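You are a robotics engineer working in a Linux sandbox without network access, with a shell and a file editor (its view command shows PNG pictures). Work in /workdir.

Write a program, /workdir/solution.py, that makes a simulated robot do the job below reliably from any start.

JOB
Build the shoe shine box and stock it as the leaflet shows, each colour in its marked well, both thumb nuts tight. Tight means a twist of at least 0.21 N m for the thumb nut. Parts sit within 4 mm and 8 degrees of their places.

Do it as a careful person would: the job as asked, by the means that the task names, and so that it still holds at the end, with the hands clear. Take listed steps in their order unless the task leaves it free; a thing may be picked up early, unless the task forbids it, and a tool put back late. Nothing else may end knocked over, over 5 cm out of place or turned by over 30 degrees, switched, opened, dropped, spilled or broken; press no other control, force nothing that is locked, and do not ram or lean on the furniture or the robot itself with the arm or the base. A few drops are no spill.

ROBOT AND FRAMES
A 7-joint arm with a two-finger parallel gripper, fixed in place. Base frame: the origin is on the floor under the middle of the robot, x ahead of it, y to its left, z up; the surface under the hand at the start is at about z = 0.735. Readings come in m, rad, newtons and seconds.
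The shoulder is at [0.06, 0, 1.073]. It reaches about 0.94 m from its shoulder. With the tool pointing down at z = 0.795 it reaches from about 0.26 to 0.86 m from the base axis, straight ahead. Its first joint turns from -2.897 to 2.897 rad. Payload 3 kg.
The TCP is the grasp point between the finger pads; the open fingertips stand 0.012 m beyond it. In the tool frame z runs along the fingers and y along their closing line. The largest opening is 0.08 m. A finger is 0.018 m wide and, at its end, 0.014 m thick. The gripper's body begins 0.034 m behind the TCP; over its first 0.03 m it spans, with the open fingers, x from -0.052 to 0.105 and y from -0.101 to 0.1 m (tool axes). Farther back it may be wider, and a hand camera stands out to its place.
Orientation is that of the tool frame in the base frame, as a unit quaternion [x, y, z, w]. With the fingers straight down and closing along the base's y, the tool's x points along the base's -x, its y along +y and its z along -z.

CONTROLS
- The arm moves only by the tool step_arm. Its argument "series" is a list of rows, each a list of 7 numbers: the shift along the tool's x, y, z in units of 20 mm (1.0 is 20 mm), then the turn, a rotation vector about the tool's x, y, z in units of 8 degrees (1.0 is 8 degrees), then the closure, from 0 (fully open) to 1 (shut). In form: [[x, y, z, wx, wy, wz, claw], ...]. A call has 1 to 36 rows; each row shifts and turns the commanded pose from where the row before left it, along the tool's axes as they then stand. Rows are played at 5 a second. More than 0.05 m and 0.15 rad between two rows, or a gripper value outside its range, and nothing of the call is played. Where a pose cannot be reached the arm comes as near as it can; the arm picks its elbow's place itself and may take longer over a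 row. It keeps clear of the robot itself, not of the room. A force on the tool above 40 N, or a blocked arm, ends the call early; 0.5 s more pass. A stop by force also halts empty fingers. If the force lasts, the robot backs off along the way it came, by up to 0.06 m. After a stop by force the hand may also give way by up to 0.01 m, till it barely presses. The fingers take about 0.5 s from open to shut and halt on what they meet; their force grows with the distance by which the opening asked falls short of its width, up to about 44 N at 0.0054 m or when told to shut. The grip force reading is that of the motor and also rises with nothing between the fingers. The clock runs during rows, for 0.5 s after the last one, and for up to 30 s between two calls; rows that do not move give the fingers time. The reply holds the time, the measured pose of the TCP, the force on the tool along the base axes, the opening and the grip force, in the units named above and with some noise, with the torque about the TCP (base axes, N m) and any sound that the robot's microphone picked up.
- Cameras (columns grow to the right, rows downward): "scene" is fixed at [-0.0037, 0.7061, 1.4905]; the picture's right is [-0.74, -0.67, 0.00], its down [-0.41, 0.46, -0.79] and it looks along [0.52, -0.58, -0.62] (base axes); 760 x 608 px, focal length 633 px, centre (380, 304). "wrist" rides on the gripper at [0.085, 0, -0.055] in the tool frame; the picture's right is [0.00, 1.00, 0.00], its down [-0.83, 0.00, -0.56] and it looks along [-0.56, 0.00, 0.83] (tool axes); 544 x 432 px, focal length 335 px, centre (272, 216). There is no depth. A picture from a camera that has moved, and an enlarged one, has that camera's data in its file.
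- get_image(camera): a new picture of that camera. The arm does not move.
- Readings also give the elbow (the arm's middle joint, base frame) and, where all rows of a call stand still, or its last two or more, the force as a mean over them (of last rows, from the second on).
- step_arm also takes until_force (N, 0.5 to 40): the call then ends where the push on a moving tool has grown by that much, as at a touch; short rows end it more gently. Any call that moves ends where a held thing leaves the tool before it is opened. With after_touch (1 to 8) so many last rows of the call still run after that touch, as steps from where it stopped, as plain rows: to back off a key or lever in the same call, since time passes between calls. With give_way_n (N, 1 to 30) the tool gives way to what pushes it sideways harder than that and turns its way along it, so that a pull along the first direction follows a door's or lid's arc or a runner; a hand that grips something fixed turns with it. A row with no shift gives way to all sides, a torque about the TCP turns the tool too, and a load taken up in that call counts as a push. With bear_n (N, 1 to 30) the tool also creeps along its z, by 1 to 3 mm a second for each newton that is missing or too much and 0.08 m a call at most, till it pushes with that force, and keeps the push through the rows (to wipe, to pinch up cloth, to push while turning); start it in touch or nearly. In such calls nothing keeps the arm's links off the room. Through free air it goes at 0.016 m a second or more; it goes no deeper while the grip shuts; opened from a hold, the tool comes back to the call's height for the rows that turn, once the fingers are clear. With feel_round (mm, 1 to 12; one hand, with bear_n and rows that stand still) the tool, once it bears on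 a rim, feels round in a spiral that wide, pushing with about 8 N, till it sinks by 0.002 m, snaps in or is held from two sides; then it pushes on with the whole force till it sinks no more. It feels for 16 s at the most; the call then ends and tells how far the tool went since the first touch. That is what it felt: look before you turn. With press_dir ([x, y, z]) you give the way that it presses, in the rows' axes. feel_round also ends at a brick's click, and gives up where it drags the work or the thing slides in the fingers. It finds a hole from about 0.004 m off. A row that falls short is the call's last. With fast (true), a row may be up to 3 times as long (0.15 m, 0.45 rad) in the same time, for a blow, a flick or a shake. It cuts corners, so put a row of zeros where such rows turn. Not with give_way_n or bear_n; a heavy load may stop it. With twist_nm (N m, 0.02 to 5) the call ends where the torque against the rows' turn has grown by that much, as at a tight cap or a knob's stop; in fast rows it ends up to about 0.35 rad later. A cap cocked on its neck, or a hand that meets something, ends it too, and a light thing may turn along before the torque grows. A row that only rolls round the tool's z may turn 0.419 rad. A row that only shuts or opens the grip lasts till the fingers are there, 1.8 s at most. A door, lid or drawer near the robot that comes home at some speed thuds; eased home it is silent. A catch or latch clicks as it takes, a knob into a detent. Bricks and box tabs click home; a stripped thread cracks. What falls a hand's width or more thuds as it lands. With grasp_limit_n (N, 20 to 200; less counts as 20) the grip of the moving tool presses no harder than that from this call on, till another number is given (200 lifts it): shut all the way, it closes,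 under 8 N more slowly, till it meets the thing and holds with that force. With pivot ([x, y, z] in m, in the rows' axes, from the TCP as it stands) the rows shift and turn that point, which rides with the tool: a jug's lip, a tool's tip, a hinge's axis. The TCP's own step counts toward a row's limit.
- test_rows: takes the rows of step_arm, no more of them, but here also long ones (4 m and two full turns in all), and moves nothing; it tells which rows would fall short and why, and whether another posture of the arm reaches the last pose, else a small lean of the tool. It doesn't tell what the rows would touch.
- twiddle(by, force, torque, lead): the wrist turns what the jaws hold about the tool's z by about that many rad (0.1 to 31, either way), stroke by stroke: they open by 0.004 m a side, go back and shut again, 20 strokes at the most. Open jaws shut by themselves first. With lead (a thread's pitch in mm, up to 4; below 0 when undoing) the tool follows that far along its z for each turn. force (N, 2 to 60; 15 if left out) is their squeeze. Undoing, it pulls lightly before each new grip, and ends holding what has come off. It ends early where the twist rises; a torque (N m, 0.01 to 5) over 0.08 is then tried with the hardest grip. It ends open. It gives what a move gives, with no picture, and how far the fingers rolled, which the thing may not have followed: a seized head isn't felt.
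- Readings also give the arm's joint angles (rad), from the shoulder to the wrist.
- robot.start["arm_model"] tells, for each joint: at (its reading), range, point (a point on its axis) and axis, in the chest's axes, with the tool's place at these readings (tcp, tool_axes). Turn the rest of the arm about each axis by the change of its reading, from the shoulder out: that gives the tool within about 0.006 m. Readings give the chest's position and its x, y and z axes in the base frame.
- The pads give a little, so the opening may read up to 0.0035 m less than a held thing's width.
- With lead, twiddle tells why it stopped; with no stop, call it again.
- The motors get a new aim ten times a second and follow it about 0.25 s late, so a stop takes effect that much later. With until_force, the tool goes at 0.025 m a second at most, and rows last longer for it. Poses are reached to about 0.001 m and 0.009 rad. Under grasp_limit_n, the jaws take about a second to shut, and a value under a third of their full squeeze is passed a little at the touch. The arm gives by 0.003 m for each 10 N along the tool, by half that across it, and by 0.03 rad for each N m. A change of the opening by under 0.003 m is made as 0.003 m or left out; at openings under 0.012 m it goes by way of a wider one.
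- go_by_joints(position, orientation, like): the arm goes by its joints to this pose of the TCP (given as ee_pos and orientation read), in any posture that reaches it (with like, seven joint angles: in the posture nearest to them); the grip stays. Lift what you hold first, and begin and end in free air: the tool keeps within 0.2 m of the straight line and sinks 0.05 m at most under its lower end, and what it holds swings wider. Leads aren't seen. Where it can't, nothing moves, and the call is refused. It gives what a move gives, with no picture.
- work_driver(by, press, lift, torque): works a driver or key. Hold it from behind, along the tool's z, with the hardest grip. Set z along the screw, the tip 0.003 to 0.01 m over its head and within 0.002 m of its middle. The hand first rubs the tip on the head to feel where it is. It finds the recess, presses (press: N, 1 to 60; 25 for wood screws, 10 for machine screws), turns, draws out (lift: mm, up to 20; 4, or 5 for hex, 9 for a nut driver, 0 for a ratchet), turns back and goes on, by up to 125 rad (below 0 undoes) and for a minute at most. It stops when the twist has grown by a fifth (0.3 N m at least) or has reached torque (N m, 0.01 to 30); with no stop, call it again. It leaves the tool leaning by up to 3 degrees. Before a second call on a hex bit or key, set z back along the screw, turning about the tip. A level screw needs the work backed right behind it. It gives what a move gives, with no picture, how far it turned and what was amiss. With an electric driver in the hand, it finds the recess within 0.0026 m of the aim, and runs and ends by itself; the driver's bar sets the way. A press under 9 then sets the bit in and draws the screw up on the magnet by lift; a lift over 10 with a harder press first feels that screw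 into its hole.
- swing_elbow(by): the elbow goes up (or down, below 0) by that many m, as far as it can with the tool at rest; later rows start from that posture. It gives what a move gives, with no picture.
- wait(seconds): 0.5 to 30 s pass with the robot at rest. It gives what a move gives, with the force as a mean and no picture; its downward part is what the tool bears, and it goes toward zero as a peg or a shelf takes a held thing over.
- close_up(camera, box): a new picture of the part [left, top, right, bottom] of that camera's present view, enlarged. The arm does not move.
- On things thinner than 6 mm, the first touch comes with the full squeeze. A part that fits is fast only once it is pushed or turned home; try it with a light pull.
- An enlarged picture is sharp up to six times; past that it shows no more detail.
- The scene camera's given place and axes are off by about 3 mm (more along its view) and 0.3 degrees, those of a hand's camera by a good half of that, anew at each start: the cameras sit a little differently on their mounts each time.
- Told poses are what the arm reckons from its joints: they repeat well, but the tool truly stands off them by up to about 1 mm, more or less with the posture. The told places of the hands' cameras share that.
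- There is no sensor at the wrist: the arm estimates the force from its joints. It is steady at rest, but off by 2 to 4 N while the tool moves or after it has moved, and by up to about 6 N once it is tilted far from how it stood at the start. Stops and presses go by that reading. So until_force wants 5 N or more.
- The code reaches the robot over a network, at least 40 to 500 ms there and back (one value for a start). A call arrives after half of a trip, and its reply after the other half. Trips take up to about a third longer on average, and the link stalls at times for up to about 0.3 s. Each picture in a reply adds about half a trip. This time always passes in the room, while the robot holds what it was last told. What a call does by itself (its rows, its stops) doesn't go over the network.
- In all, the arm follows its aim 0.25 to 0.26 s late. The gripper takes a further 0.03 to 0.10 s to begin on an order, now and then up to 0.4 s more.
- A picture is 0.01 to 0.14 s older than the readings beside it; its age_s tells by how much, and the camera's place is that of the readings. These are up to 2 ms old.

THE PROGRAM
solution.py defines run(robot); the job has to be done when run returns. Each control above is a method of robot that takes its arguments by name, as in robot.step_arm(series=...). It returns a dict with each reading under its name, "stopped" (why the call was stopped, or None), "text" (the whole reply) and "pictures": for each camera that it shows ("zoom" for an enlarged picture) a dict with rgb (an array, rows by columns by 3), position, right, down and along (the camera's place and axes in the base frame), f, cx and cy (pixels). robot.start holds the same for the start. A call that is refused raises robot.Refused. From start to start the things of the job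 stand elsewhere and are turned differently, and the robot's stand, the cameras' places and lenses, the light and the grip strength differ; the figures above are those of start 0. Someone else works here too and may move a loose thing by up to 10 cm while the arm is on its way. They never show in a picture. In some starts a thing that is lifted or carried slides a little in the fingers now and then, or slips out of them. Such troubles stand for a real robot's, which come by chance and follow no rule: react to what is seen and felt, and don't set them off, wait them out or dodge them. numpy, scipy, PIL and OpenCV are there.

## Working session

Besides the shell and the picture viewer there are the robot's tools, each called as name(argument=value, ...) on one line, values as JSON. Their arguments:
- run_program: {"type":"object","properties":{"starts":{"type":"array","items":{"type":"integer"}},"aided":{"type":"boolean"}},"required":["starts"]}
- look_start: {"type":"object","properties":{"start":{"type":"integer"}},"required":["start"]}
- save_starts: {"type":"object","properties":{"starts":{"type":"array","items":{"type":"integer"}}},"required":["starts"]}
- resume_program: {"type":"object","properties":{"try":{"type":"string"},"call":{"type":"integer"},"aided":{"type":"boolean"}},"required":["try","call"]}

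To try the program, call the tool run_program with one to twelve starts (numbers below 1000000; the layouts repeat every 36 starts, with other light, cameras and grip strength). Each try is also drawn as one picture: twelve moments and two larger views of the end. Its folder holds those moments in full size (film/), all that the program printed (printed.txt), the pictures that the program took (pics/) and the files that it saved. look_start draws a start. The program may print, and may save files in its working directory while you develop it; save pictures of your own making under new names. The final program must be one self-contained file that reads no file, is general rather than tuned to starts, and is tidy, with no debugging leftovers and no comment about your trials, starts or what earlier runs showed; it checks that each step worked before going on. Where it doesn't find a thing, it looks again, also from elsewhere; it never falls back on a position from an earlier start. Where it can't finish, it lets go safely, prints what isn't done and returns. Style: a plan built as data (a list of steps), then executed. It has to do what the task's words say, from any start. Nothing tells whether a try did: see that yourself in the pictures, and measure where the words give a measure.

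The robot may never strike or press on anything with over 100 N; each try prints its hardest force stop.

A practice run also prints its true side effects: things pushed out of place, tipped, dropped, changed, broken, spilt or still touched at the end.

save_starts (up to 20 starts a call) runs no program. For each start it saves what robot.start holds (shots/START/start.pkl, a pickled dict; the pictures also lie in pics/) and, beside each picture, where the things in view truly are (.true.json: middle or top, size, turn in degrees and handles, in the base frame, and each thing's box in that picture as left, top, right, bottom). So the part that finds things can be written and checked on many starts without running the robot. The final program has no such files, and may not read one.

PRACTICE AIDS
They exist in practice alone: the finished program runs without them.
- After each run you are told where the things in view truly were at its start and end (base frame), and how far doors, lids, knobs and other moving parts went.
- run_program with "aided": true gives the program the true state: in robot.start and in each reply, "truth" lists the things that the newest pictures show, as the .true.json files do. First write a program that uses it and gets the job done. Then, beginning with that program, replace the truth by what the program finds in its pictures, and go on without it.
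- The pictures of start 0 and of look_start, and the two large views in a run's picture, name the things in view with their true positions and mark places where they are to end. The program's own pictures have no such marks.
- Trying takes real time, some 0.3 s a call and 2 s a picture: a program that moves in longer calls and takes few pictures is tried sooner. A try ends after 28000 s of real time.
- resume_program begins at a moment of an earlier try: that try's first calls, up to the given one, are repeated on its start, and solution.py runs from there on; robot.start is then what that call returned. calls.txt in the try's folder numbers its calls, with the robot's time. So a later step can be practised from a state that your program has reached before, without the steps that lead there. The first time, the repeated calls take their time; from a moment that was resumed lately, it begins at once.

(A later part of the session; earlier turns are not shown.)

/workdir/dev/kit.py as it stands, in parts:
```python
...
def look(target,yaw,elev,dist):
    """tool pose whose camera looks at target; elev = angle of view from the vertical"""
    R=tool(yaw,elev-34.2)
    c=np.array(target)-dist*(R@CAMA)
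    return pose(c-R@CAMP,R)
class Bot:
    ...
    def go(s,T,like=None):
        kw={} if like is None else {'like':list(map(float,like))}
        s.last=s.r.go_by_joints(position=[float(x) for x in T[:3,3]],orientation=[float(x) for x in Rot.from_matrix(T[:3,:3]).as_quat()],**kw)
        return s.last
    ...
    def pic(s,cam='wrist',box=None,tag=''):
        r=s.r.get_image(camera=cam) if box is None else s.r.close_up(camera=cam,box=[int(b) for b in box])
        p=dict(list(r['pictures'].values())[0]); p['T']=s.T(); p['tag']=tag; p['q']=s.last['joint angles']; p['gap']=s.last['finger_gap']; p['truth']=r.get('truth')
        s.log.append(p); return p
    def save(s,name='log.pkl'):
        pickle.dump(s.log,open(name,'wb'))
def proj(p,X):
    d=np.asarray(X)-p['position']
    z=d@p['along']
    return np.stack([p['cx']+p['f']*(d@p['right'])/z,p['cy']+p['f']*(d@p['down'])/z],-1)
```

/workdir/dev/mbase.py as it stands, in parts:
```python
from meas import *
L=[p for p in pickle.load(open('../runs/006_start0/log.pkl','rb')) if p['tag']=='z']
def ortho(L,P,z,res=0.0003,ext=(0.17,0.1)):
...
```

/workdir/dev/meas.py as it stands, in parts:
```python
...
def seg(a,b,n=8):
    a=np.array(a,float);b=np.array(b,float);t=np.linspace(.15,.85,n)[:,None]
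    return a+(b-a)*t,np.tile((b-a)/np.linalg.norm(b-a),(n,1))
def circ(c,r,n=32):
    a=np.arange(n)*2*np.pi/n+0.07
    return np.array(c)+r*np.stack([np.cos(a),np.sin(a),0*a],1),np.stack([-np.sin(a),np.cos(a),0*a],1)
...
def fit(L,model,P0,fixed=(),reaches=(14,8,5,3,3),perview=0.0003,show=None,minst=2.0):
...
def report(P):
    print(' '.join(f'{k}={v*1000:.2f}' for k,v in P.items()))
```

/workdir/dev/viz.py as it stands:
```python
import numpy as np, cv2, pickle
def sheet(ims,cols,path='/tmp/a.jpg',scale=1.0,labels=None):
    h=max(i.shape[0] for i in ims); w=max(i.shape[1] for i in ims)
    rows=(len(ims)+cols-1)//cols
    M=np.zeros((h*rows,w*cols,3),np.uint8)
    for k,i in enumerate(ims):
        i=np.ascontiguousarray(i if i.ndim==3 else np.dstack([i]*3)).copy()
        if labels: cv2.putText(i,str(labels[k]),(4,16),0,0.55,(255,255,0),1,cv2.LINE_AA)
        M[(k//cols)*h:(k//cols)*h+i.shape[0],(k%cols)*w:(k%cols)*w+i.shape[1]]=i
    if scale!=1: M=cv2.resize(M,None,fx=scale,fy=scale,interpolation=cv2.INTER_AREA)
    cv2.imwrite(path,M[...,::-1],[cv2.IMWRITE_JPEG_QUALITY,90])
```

View /tmp/a.jpg

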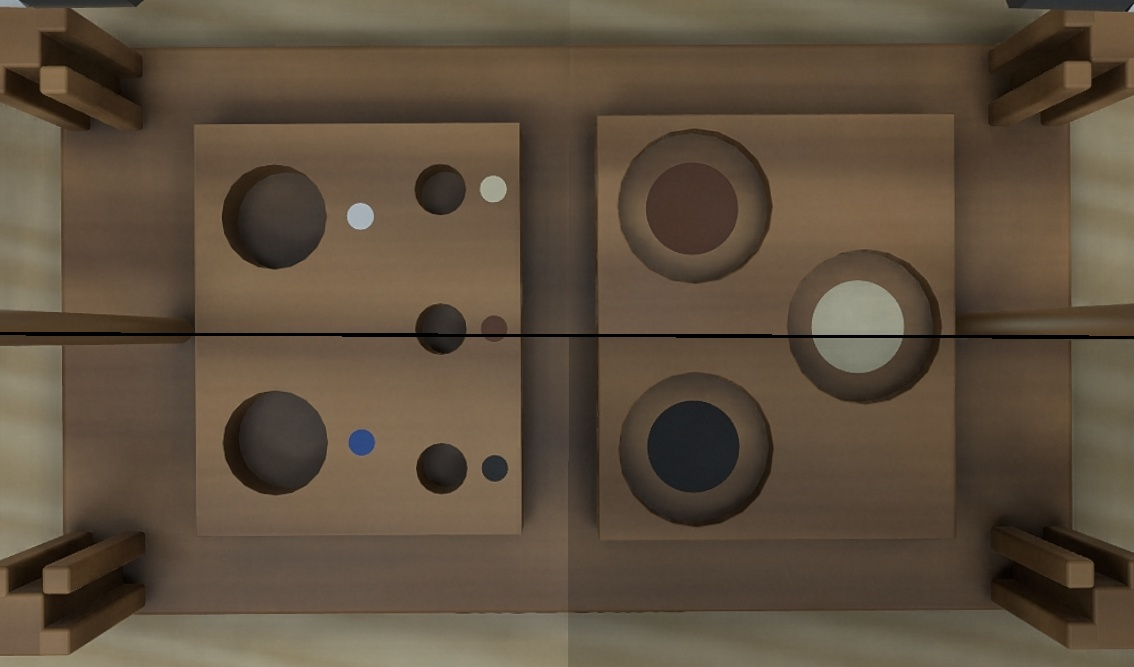

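```bash
cd /workdir/dev; cat > mbase2.py <<'EOF'
from meas import *
L=[p for p in pickle.load(open('../runs/006_start0/log.pkl','rb')) if p['tag']=='z']
def rect(u0,u1,v0,v1,z,n=10):
    return [seg([u0,v0,z],[u1,v0,z],n),seg([u0,v1,z],[u1,v1,z],n),seg([u0,v0,z],[u0,v1,z],n),seg([u1,v0,z],[u1,v1,z],n)]
def model(P,c):
    g=type('g',(),P); E=[];B=[]
    E+=rect(-g.pl,g.pl,-g.pw,g.pw,g.ph,20); B.append(([-g.pl,-g.pw,0],[g.pl,g.pw,g.ph]))
    E+=rect(g.b0,g.b1,-g.bw,g.bw,g.bh); B.append(([g.b0,-g.bw,0],[g.b1,g.bw,g.bh-1e-4]))
    E+=rect(g.t0,g.t1,-g.tw,g.tw,g.th); B.append(([g.t0,-g.tw,0],[g.t1,g.tw,g.tf-1e-4]))
    for s in (-1,1):
        E+=[circ([g.bu,s*g.bv,g.bh],g.br),circ([g.bdu,s*g.bv,g.dz],g.dr,16),circ([g.tu,s*g.tv,g.th],g.tr),circ([g.tu,s*g.tv,g.tf],g.mr)]
    E+=[circ([g.cu,0,g.th],g.tr),circ([g.cu,0,g.tf],g.mr)]
    for s in (-1,0,1):
        E+=[circ([g.du,s*g.dv,g.bh],g.hr,16),circ([g.ddu,s*g.dv,g.dz],g.dr,16)]
    for a in (-1,1):
        for b in (-1,1):
            f=lambda u,v,z=g.qh:[a*u,b*v,z]
            for e in (((g.u3,g.v0),(g.u3,g.v3)),((g.u0,g.v3),(g.u3,g.v3)),((g.u0,g.v2),(g.u1,g.v2)),((g.u2,g.v0),(g.u2,g.v1)),
                      ((g.u0,g.v0),(g.u0,g.v1)),((g.u0,g.v0),(g.u1,g.v0)),((g.u1,g.v0),(g.u1,g.v1)),((g.u0,g.v1),(g.u1,g.v1)),((g.u0,g.v2),(g.u0,g.v3)),((g.u2,g.v0),(g.u3,g.v0)),((g.u1,g.v1),(g.u1,g.v2)),((g.u1,g.v1),(g.u2,g.v1))):
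                E.append(seg(f(*e[0]),f(*e[1]),4))
            x=np.array([f(g.u0,g.v0,0),f(g.u3,g.v3,g.qh-1e-4)]); B.append((x.min(0),x.max(0)))
        o=np.array([a*g.su,0,0]); d=o-c; d[2]=0; d/=np.linalg.norm(d); n=np.array([-d[1],d[0],0])
        for s in (-1,1):
            E.append(seg(o+s*n*g.sr*1.0+[0,0,.02],o+s*n*g.sr+[0,0,.15],14))
        B.append((o-[.0005,.0005,0],o+[.0005,.0005,.167]))
    return np.concatenate([e[0] for e in E]),np.concatenate([e[1] for e in E]),B
P=dict(x=0.5545,y=0.070,z=0.735,yaw=np.radians(-80.7),pl=.16,pw=.09,ph=.012,b0=-.112,b1=-.014,bw=.062,bh=.028,t0=.009,t1=.114,tw=.063,th=.036,tf=.026,
 bu=-.088,bv=.034,br=.0157,bdu=-.062,dz=.0282,dr=.004,tu=.038,tv=.036,tr=.0226,mr=.014,cu=.088,du=-.038,dv=.042,hr=.0076,ddu=-.022,
 qh=.064,u0=.1335,u1=.141,u2=.1505,u3=.158,v0=.063,v1=.0705,v2=.080,v3=.088,su=.126,sr=.004)
P,ims=fit(L,model,P,fixed=('pl',),reaches=(12,8,8,5,3,3))
report(P); pickle.dump(P,open('Pbase.pkl','wb'))
sheet(ims[:12],4,scale=0.9)
EOF
time python3 mbase2.py
```

```text
12 3980 1.853582630185074
8 4262 0.6533364651875888
8 4264 0.6013005012933446
5 4377 0.4260568459390482
3 4437 0.3219775263647546
3 4430 0.31494104402281503
x=552.16 y=70.12 z=729.55 yaw=-1407.21 pl=160.00 pw=89.89 ph=18.76 b0=-112.09 b1=-14.02 bw=62.05 bh=35.77 t0=9.29 t1=115.03 tw=62.94 th=41.43 tf=33.96 bu=-88.09 bv=34.06 br=15.71 bdu=-62.05 dz=36.06 dr=3.94 tu=38.10 tv=36.06 tr=22.85 mr=13.97 cu=88.17 du=-38.01 dv=42.06 hr=7.63 ddu=-21.98 qh=73.40 u0=133.38 u1=140.46 u2=149.86 u3=157.02 v0=63.28 v1=70.36 v2=79.82 v3=86.94 su=131.64 sr=3.95 cx=0.92 cy=-2.23 cz=-2.07 ca=0.34 cb=-1.39 cc=-1.31 _0x=-0.03 _0y=0.24 _0z=0.06 _1x=0.22 _1y=0.10 _1z=0.30 _2x=0.23 _2y=0.03 _2z=-0.01 _3x=-0.19 _3y=-0.12 _3z=-0.01 _4x=-0.19 _4y=-0.01 _4z=-0.20 _5x=0.02 _5y=0.00 _5z=-0.08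 _6x=-0.06 _6y=-0.24 _6z=-0.07
real	0m42.435s
user	0m46.720s
sys	0m0.166s
```

View /tmp/a.jpg

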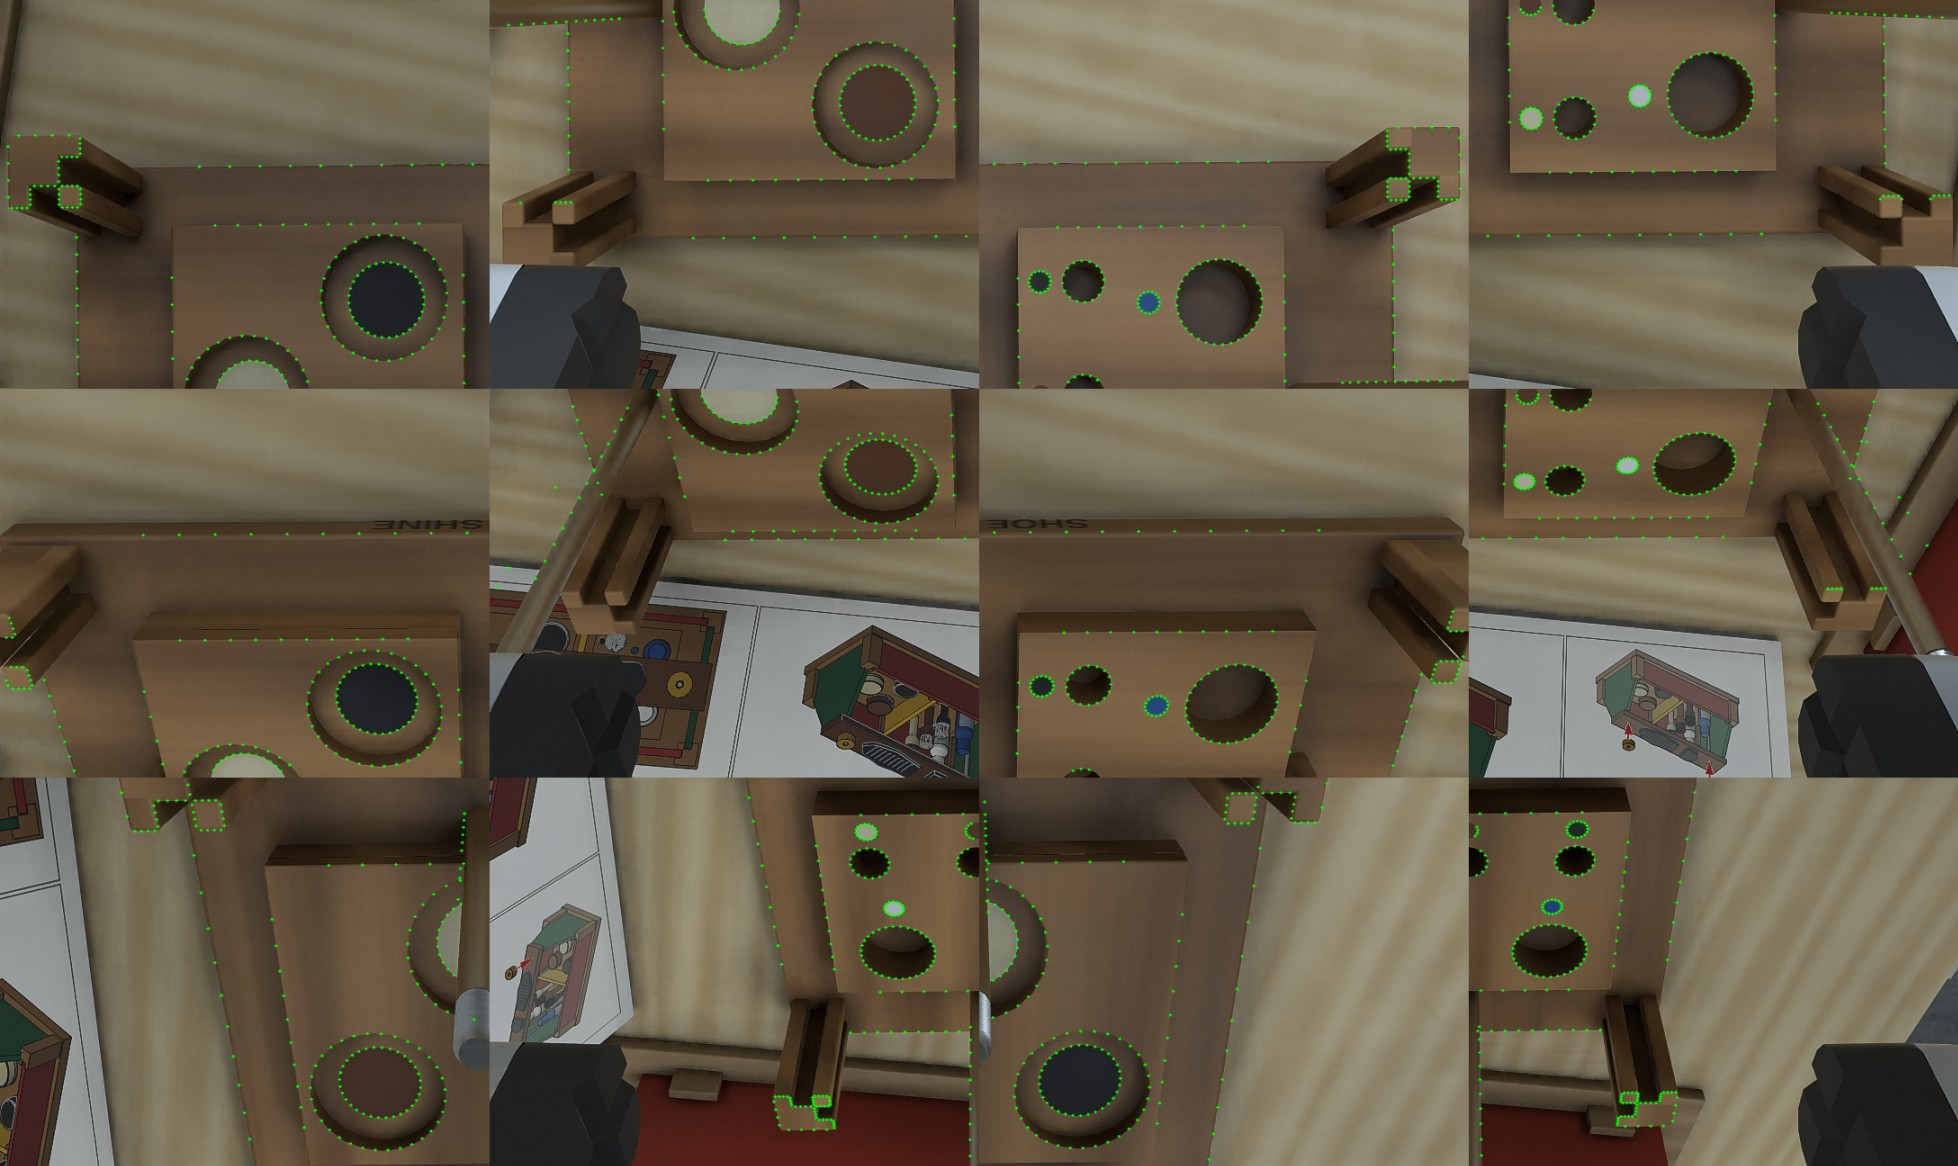

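```bash
cd /workdir/dev; cat > e2.py <<'EOF'
def run(robot):
    b=Bot(robot)
    def view(c,yaw,el,d,things):
        T=look(c,yaw,el,d)
        try: b.go(T,like=robot.start['joint angles'])
        except robot.Refused as e:
            print('refused',e); return
        b.last=robot.wait(seconds=0.5)
        p=b.pic(tag='full')
        for tag,x,size in things:
            uv=proj(p,x); h=max(size*p['f']/((np.array(x)-p['position'])@p['along'])/2,30)
            box=[max(uv[0]-h*1.26,0),max(uv[1]-h,0),min(uv[0]+h*1.26,544),min(uv[1]+h,432)]
            if box[2]-box[0]>20 and box[3]-box[1]>20: b.pic(box=box,tag=tag)
    small=[('dauber',[0.359,-0.284,0.787],0.11),('bottle',[0.372,-0.155,0.789],0.11),('tin',[0.438,-0.172,0.753],0.06),('nut',[0.448,-0.29,0.751],0.05)]
    for yaw,el in ((-30,5),(-90,62),(-60,50),(90,55),(150,35)):
        view([0.40,-0.23,0.77],yaw,el,0.33,small)
    rack=[('rack',[x,y,0.78],0.2) for x in (0.47,0.63) for y in (0.33,0.47)]
    for yaw,el in ((30,0),(0,35),(90,40),(90,0),(-60,30),(45,45)):
        view([0.552,0.40,0.78],yaw,el,0.38,rack)
    for yaw,el in ((0,45),(60,55)):
        view([0.56,0.07,0.87],yaw,el,0.3,[('stud',[0.552+s*0.0213,0.07-s*0.13,0.885],0.05) for s in (-1,1)])
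    for c,yaw in (([0.65,-0.25,0.735],-20),([0.7,0.07,0.735],0),([0.55,0.45,0.735],35)):
        view(c,yaw,20,0.55,[])
    b.save()
EOF
cat kit.py e2.py > ../solution.py
```

```text
(no output)
```

run_program(starts=[0])

```text
start 0: the program ran to its end; ended at 83 s after 90 calls; force stops 0; side effects: none; picture: runs/007_start0/film.png
truly, at the start (base frame, m): shine box base middle [0.553, 0.07, 0.818], turned -81.0 degrees; green end panel middle [0.473, 0.499, 0.805], turned 0.0 degrees; red side panel middle [0.553, 0.342, 0.769], turned 0.0 degrees; green end panel middle [0.631, 0.5, 0.805], turned 0.0 degrees; red side panel middle [0.553, 0.297, 0.769], turned 0.0 degrees; yellow divider middle [0.552, 0.382, 0.769], turned 0.0 degrees; foot rest middle [0.552, 0.442, 0.762], turned 0.0 degrees; black polish tin middle [0.481, -0.368, 0.753], turned 7.0 degrees; black dauber middle [0.359, -0.284, 0.787], turned 125.0 degrees; brown polish tin middle [0.438, -0.172, 0.753], turned -136.0 degrees; brown dauber middle [0.622, -0.374, 0.787], turned -113.0 degrees; cream polish tin middle [0.588, -0.143, 0.753], turned -94.0 degrees; cream dauber middle [0.683, -0.379, 0.779], turned 68.0 degrees; blue bottle middle [0.616, -0.269, 0.789], turned -69.0 degrees; white bottle middle [0.372, -0.155, 0.789], turned -127.0 degrees; thumb nut middle [0.681, -0.296, 0.744], turned 151.0 degrees
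truly, at the end (base frame, m): shine box base middle [0.553, 0.07, 0.818], turned -81.0 degrees; green end panel middle [0.473, 0.499, 0.805], turned 0.0 degrees; red side panel middle [0.553, 0.342, 0.769], turned 0.0 degrees; green end panel middle [0.631, 0.5, 0.805], turned 0.0 degrees; red side panel middle [0.553, 0.297, 0.769], turned 0.0 degrees; yellow divider middle [0.552, 0.382, 0.769], turned 0.0 degrees; foot rest middle [0.552, 0.442, 0.762], turned 0.0 degrees; black polish tin middle [0.481, -0.368, 0.753], turned 7.0 degrees; black dauber middle [0.359, -0.284, 0.787], turned 125.0 degrees; brown polish tin middle [0.438, -0.172, 0.753], turned -136.0 degrees; brown dauber middle [0.622, -0.374, 0.787], turned -113.0 degrees; cream polish tin middle [0.588, -0.143, 0.753], turned -94.0 degrees; cream dauber middle [0.683, -0.379, 0.779], turned 68.0 degrees; blue bottle middle [0.616, -0.269, 0.789], turned -69.0 degrees; white bottle middle [0.372, -0.155, 0.789], turned -127.0 degrees; thumb nut middle [0.681, -0.296, 0.744], turned 151.0 degrees
refused it found no way there; nothing moved
```

```bash
cd /workdir/dev; python3 - <<'EOF'
from viz import *
L=pickle.load(open('../runs/007_start0/log.pkl','rb'))
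sheet([p['rgb'] for t in ('dauber','bottle','tin','nut') for p in [p for p in L if p['tag']==t][:4]],4,scale=0.85)
EOF
```

```text
(no output)
```

View /tmp/a.jpg

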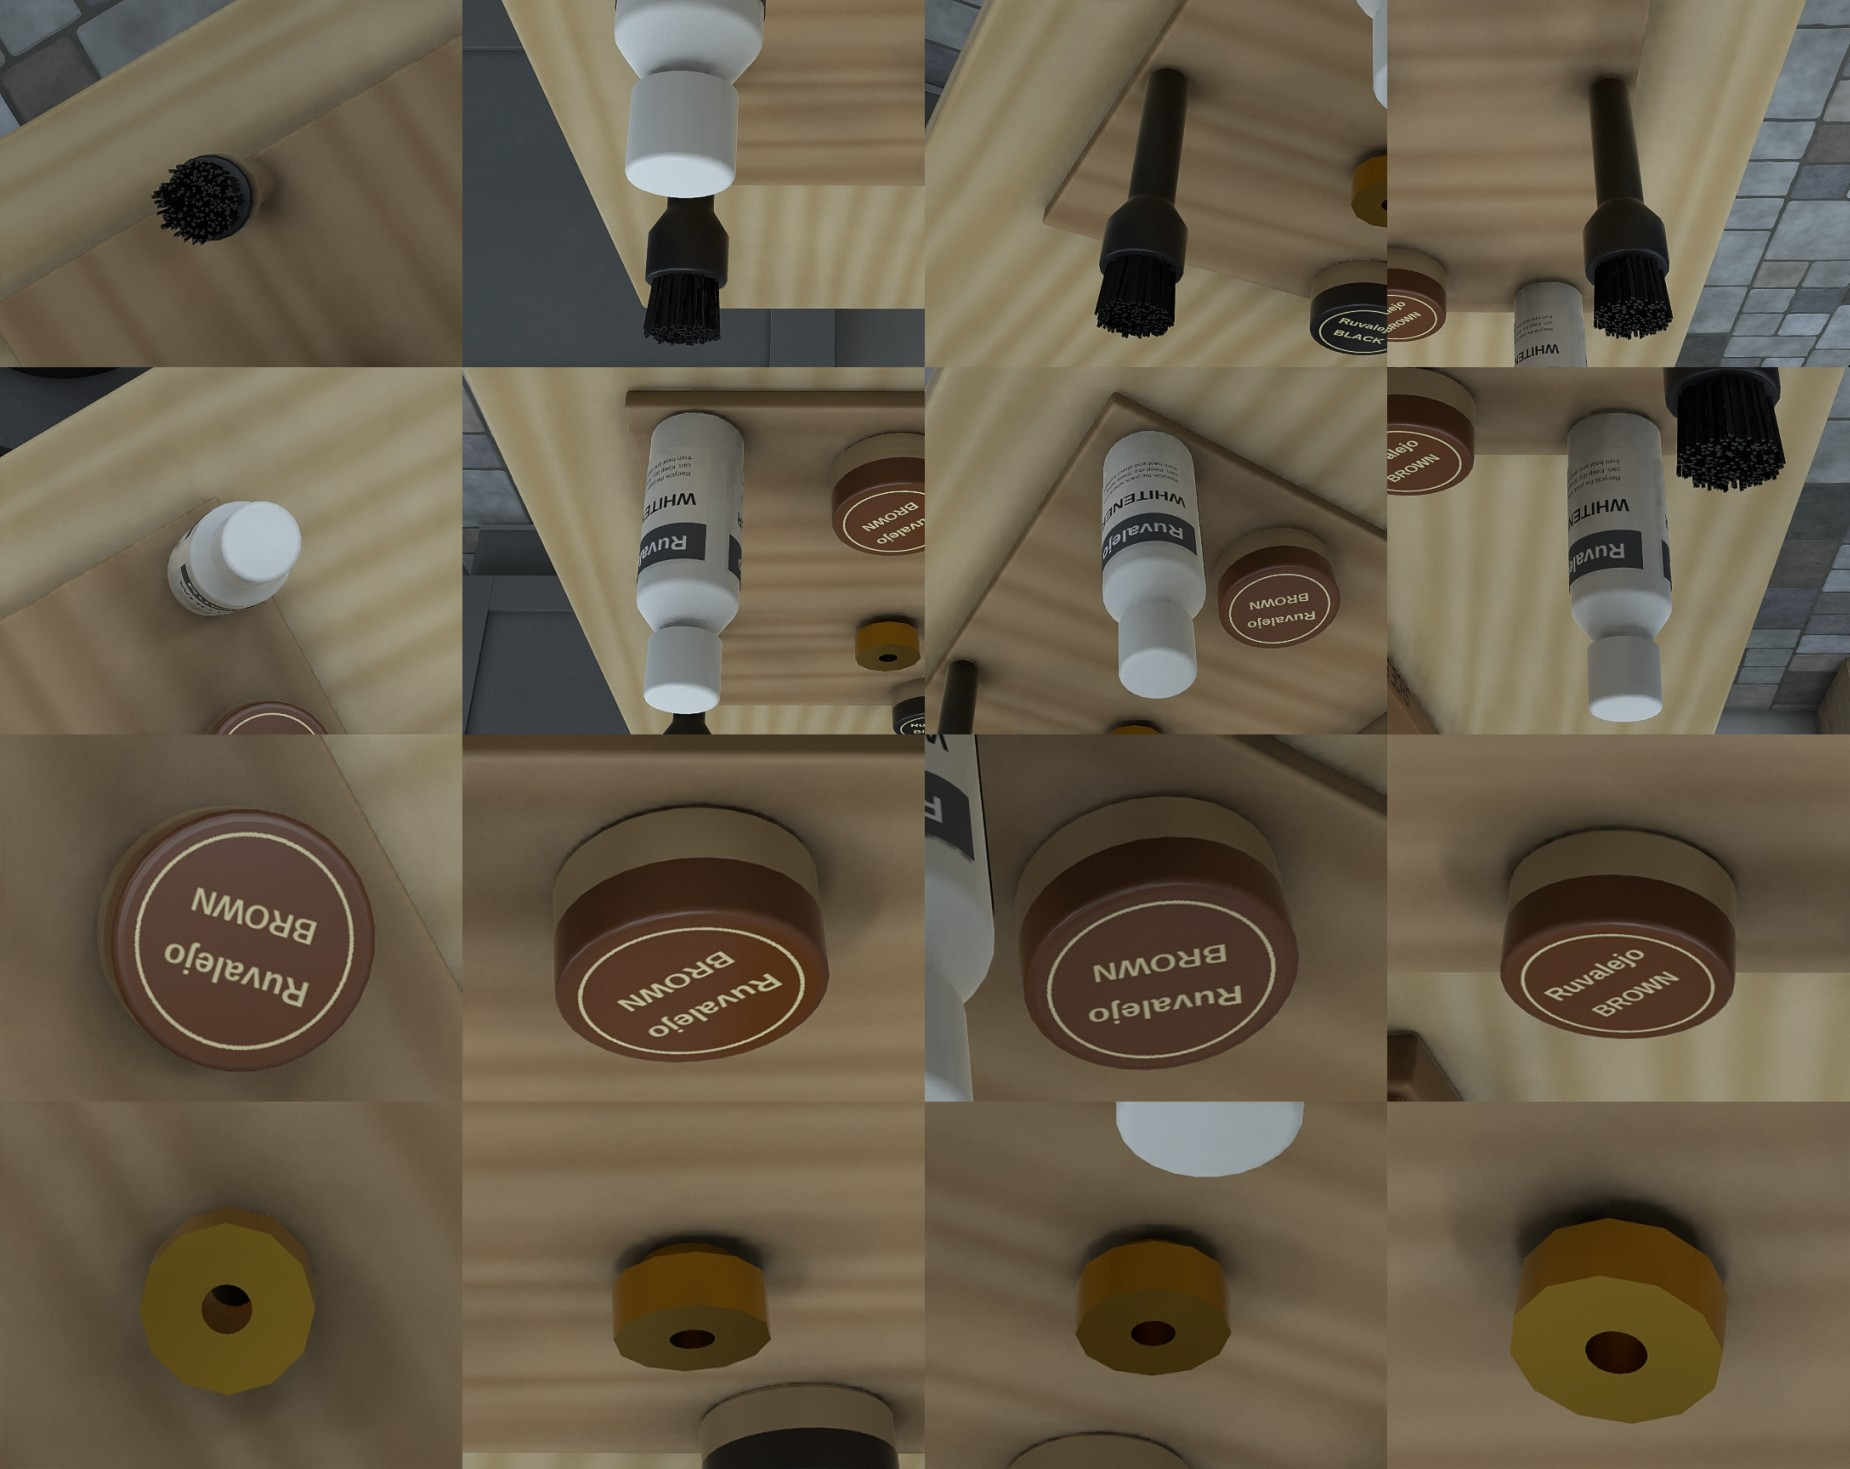

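```bash
cd /workdir/dev; python3 - <<'EOF'
from viz import *
L=pickle.load(open('../runs/007_start0/log.pkl','rb'))
print([(i,p['tag']) for i,p in enumerate(L) if p['tag'] in('full','stud')])
R=[p['rgb'] for p in L if p['tag']=='rack']
sheet(R[0:4]+R[8:12]+[p['rgb'] for p in L if p['tag']=='stud'][:1]+[p['rgb'] for p in L[-3:]],4,scale=0.85)
EOF
```

```text
[(0, 'full'), (5, 'full'), (10, 'full'), (15, 'full'), (20, 'full'), (25, 'full'), (30, 'full'), (35, 'full'), (40, 'full'), (45, 'full'), (50, 'full'), (51, 'stud'), (52, 'stud'), (53, 'full'), (54, 'stud'), (55, 'stud'), (56, 'full'), (57, 'full'), (58, 'full')]
```

View /tmp/a.jpg

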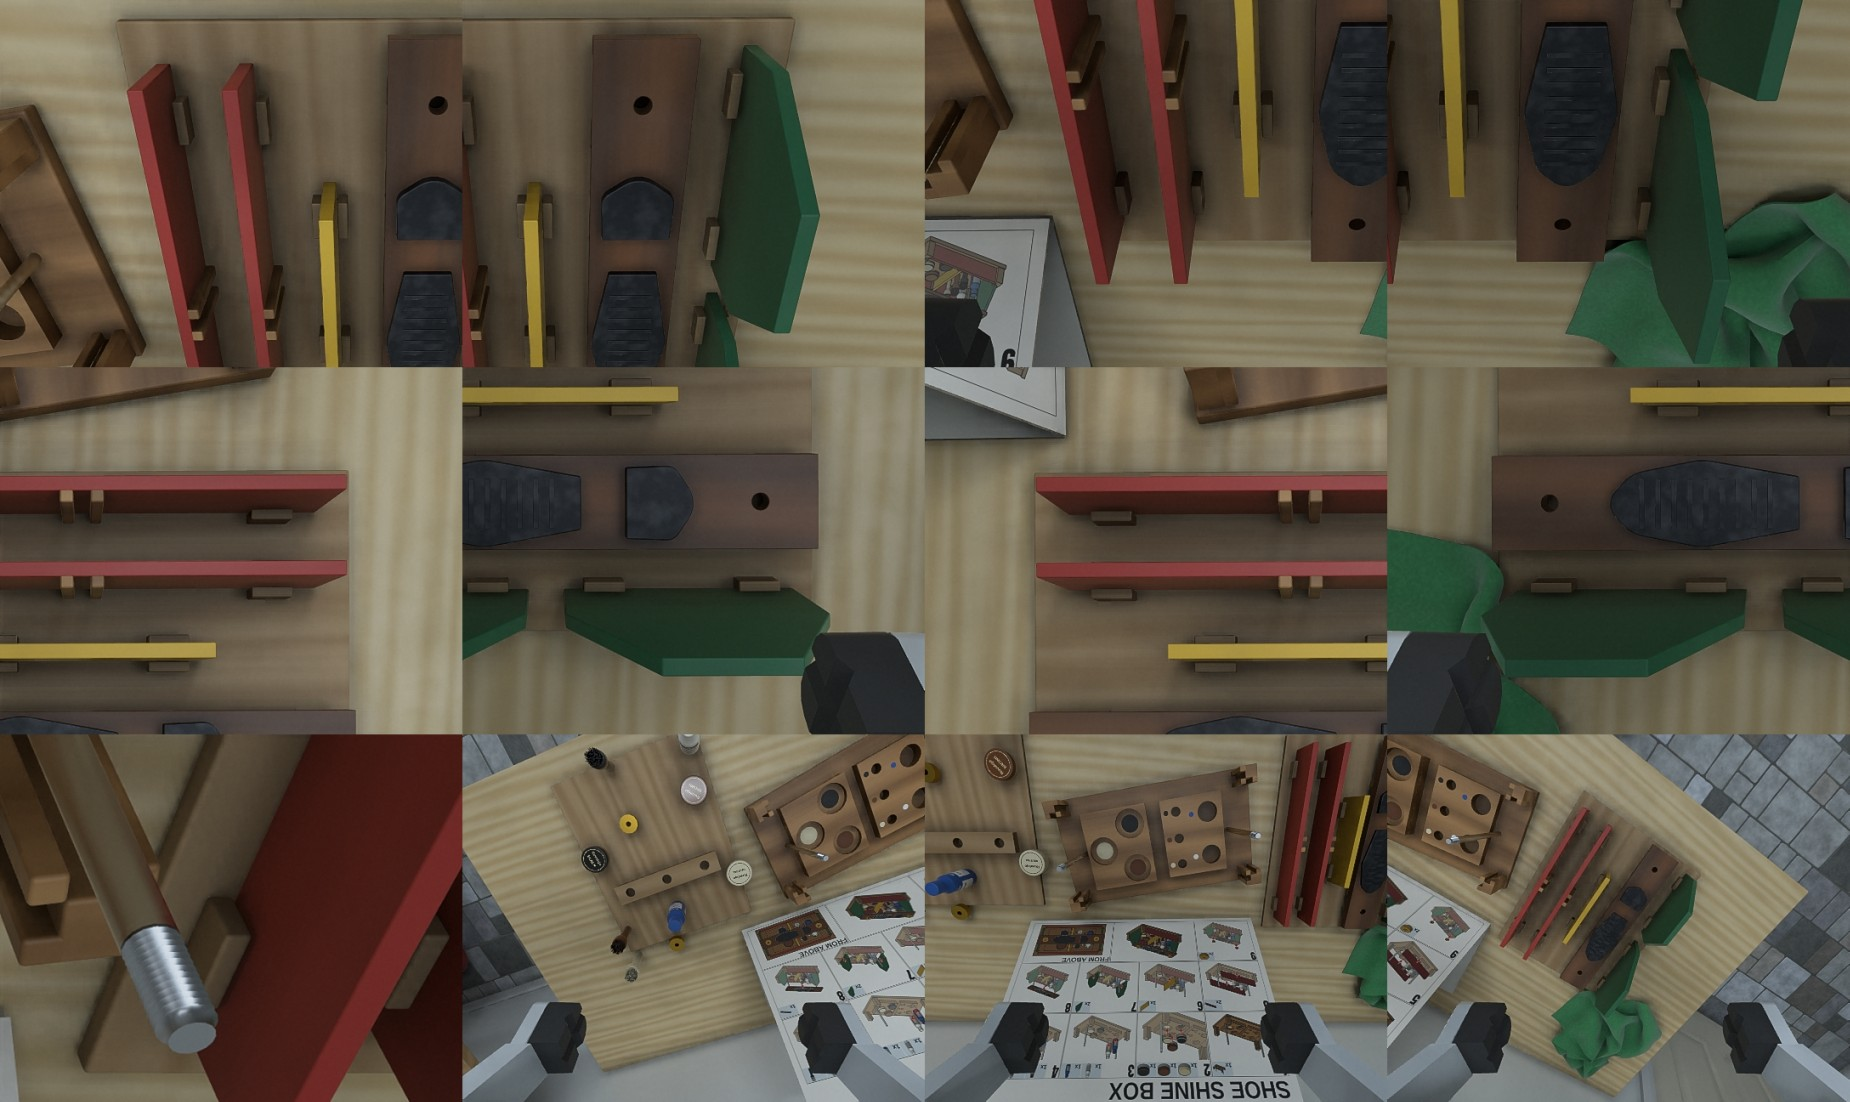

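```bash
cd /workdir/dev; cat > mparts.py <<'EOF'
from meas import *
import sys
A=pickle.load(open('../runs/007_start0/log.pkl','rb'))
PB=pickle.load(open('Pbase.pkl','rb'))
HE={k:PB[k] for k in ('cx','cy','cz','ca','cb','cc')}
def sil(z0,r0,z1,r1,c,n=6,o=(0,0)):
    c=c-[o[0],o[1],0]
    k=(r1-r0)/(z1-z0); rho=np.hypot(c[0],c[1]); a0=np.arctan2(c[1],c[0])
    q=(r0+k*(c[2]-z0))/rho; E=[]
    for s in (-1,1):
        a=a0+s*np.arccos(np.clip(q,-1,1))
        e=seg([r0*np.cos(a)+o[0],r0*np.sin(a)+o[1],z0],[r1*np.cos(a)+o[0],r1*np.sin(a)+o[1],z1],n)
        E.append((e[0]+(0 if abs(q)<1 else 10),e[1]))
    return E
def arc(z,r,c,near,n=12,w=1.2):
    a=np.arctan2(c[1],c[0])+(0 if near else np.pi)+np.linspace(-w,w,n)
    return np.stack([r*np.cos(a),r*np.sin(a),0*a+z],1),np.stack([-np.sin(a),np.cos(a),0*a],1)
def cat(E,B=[]): return np.concatenate([e[0] for e in E]),np.concatenate([e[1] for e in E]),B
def dauber(P,c):
    g=type('g',(),P)
    return cat(sil(0.002,g.r0,g.z1,g.r1,c,10)+sil(g.z1,g.r1,g.z2,g.r2,c,4)+sil(g.z2,g.r2,g.z3,g.r3,c,5)+sil(g.z3+.003,g.r4,g.z5,g.r5,c,5)+[arc(g.z0,g.r0,c,1),arc(g.z3,g.r3,c,1),arc(g.z5,g.r5,c,0)])
def bottle(P,c):
    g=type('g',(),P)
    return cat(sil(0.002,g.r0,g.z1,g.r0,c,12)+sil(g.z1,g.r0,g.z2,g.r2,c,4)+sil(g.z3,g.r3,g.z4,g.r3,c,6)+[arc(g.z0,g.r0,c,1),arc(g.z3,g.r3,c,1),arc(g.z4,g.r3,c,0)])
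def tin(P,c):
    g=type('g',(),P)
    return cat(sil(0.001,g.r0,g.z1,g.r0,c,4)+sil(g.z1,g.r1,g.z2-.002,g.r1,c,4)+[arc(g.z0,g.r0,c,1),arc(g.z1,g.r1,c,1),arc(g.z3,g.r1,c,0),circ([0,0,g.z2],g.ri),circ([0,0,g.z2],g.ro)])
def nut(P,c):
    g=type('g',(),P)
    return cat([circ([0,0,g.z2],g.r),circ([0,0,g.z2],g.rh),arc(g.z1,g.r,c,1)])
ims=[]
for tag,m,P in (('dauber',dauber,dict(x=.3585,y=-.284,z0=0.0003,r0=.0065,z1=.050,r1=.007,z2=.058,r2=.012,z3=.070,r3=.012,r4=.0095,z5=.087,r5=.0095)),
                ('bottle',bottle,dict(x=.3715,y=-.155,z0=0.0003,r0=.015,z1=.062,z2=.072,r2=.009,z3=.075,r3=.010,z4=.0915)),
                ('tin',tin,dict(x=.4375,y=-.172,z0=0.0003,r0=.0215,z1=.011,r1=.022,z2=.021,z3=.0195,ri=.0175,ro=.0182)),
                ('nut',nut,dict(x=.4475,y=-.29,z1=.004,z2=.016,r=.0148,rh=.0042))):
    L=[p for p in A if p['tag']==tag]
    if tag in('dauber',): L=L[2:]
    if tag in('bottle',): L=L[1:]
    P.update(HE,z=0.7435,yaw=0)
    P,im=fit(L,m,P,fixed=('z','yaw',*HE),reaches=(14,10,8,5,4),perview=0.0002)
    print(tag); report({k:v for k,v in P.items() if k[0] not in '_c'}); ims+=im[:3]
sheet(ims,4,scale=0.75)
EOF
python3 mparts.py | grep -v '^[0-9]'
```

```text
dauber
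x=358.12 y=-283.52 z0=1.11 r0=6.80 z1=49.93 r1=6.93 z2=57.43 r2=11.85 z3=72.27 r3=11.98 r4=10.03 z5=86.82 r5=10.93 z=743.50 yaw=0.00
bottle
x=371.37 y=-154.42 z0=1.88 r0=15.10 z1=62.06 z2=77.86 r2=3.44 z3=73.90 r3=10.50 z4=91.25 z=743.50 yaw=0.00
tin
x=437.45 y=-171.62 z0=0.88 r0=21.73 z1=10.61 r1=21.87 z2=20.98 z3=20.15 ri=17.46 ro=18.11 z=743.50 yaw=0.00
nut
x=447.43 y=-289.79 z1=4.45 z2=15.59 r=14.68 rh=4.31 z=743.50 yaw=0.00
```

View /tmp/a.jpg

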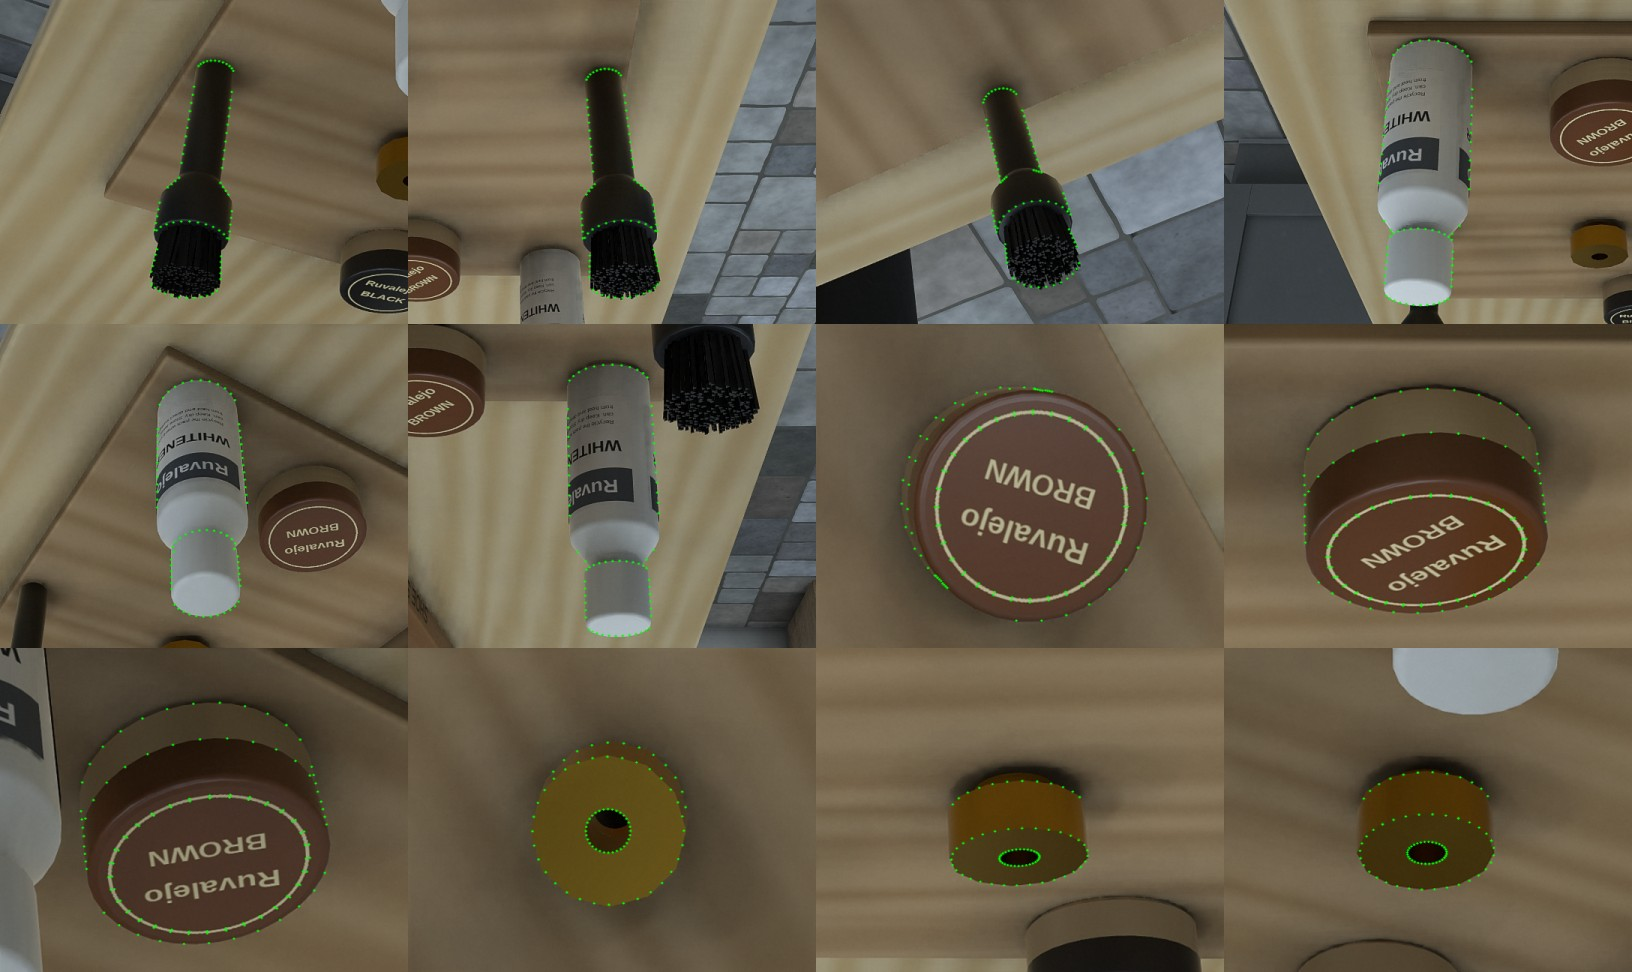

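```bash
cd /workdir/dev; cat > mrack.py <<'EOF'
from meas import *
A=pickle.load(open('../runs/007_start0/log.pkl','rb'))
PB=pickle.load(open('Pbase.pkl','rb'))
HE={k:PB[k] for k in ('cx','cy','cz','ca','cb','cc')}
def cat(E,B=[]): return np.concatenate([e[0] for e in E]),np.concatenate([e[1] for e in E]),B
def prism(poly,y0,y1,n=6,skip=()):
    E=[]
    for i in range(len(poly)):
        a,b=poly[i],poly[(i+1)%len(poly)]
        if i not in skip:
            for y in (y0,y1): E.append(seg([a[0],y,a[1]],[b[0],y,b[1]],n))
        if a[1]>0.005: E.append(seg([a[0],y0,a[1]],[a[0],y1,a[1]],3))
    return E
def rect(u0,u1,v0,v1,z,n=10):
    return [seg([u0,v0,z],[u1,v0,z],n),seg([u0,v1,z],[u1,v1,z],n),seg([u0,v0,z],[u0,v1,z],n),seg([u1,v0,z],[u1,v1,z],n)]
def model(P,c):
    g=type('g',(),P); E=[];B=[]
    for x,y in ((g.r1x,g.r1y),(g.r2x,g.r2y)):
        E+=prism([(x-g.rl,0),(x-g.rl,g.rh),(x+g.rl,g.rh),(x+g.rl,0)],y-g.t,y+g.t,10,(3,)); B.append(([x-g.rl,y-g.t,0],[x+g.rl,y+g.t,g.rh]))
        for s in (-1,1):
            E+=rect(x+s*g.k0,x+s*g.k1,y+g.t,y+g.ky,g.kh,3)[1:]
            E+=rect(x+s*g.b0,x+s*g.b1,y+g.by0,y+g.by1,g.bh,3)
    x,y=g.yx,g.yy
    E+=prism([(x-g.yl,0),(x-g.yl,g.yh),(x+g.yl,g.yh),(x+g.yl,0)],y-g.t,y+g.t,8,(3,)); B.append(([x-g.yl,y-g.t,0],[x+g.yl,y+g.t,g.yh]))
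    for x,y in ((g.g1x,g.g1y),(g.g2x,g.g2y)):
        E+=prism([(x-g.gl,0),(x-g.gl,g.gs),(x-g.gt,g.gh),(x+g.gt,g.gh),(x+g.gl,g.gs),(x+g.gl,0)],y-g.t,y+g.t,6,(5,)); B.append(([x-g.gl,y-g.t,0],[x+g.gl,y+g.t,g.gs]));B.append(([x-g.gt,y-g.t,0],[x+g.gt,y+g.t,g.gh]))
    x,y=g.fx,g.fy
    E+=rect(x-g.fl,x+g.fl,y-g.fw,y+g.fw,g.fh,14)+[circ([x+s*g.hu,y,g.fh],g.hr,16) for s in (-1,1)]; B.append(([x-g.fl,y-g.fw,0.01],[x+g.fl,y+g.fw,g.fh]))
    E+=[seg([x+g.h1,y-.015,g.sh],[x+g.h1,y+.015,g.sh]),seg([x+g.s0,y-.011,g.sh],[x+g.s0,y+.011,g.sh])]
    E+=rect(-g.bl,g.bl,-g.bw,g.bw,0,14)
    return cat(E,B)
P=dict(x=.5515,y=.397,z=.7433,yaw=0,r1x=0.0005,r1y=-.100,r2x=0.0005,r2y=-.055,rl=.139,rh=.052,t=.004,k0=.0046,k1=.0106,ky=.010,kh=.051,b0=.088,b1=.112,by0=.005,by1=.011,bh=.013,
 yx=0,yy=-.015,yl=.07,yh=.052,g1x=-.079,g1y=.1025,g2x=.079,g2y=.103,gl=.0685,gs=.056,gt=.028,gh=.125,fx=0,fy=.045,fl=.155,fw=.027,fh=.024,hu=.1,hr=.005,h1=-.042,s0=-.017,sh=.029,bl=.165,bw=.125)
P.update(HE); P['hu']=.118
L=[p for p in A if p['tag']=='rack']
P,ims=fit(L,model,P,fixed=('z',*HE),reaches=(20,14,10,6,4,3))
report({k:v for k,v in P.items() if k[0] not in '_c'})
sheet(ims[:4]+ims[8:12],4,scale=0.85)
EOF
python3 mrack.py | tail -2
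```

```text
3 3936 0.36861276897991885
x=551.07 y=397.10 z=743.30 yaw=5.95 r1x=0.13 r1y=-103.09 r2x=0.13 r2y=-58.02 rl=138.94 rh=51.81 t=3.78 k0=4.78 k1=11.44 ky=9.72 kh=51.69 b0=98.34 b1=121.94 by0=10.72 by1=10.72 bh=13.45 yx=0.17 yy=-14.99 yl=70.00 yh=51.89 g1x=-78.86 g1y=103.04 g2x=79.26 g2y=103.03 gl=68.54 gs=56.22 gt=29.96 gh=125.00 fx=0.14 fy=45.13 fl=155.09 fw=26.89 fh=21.97 hu=122.10 hr=4.85 h1=-44.49 s0=-20.00 sh=27.31 bl=159.83 bw=124.99
```

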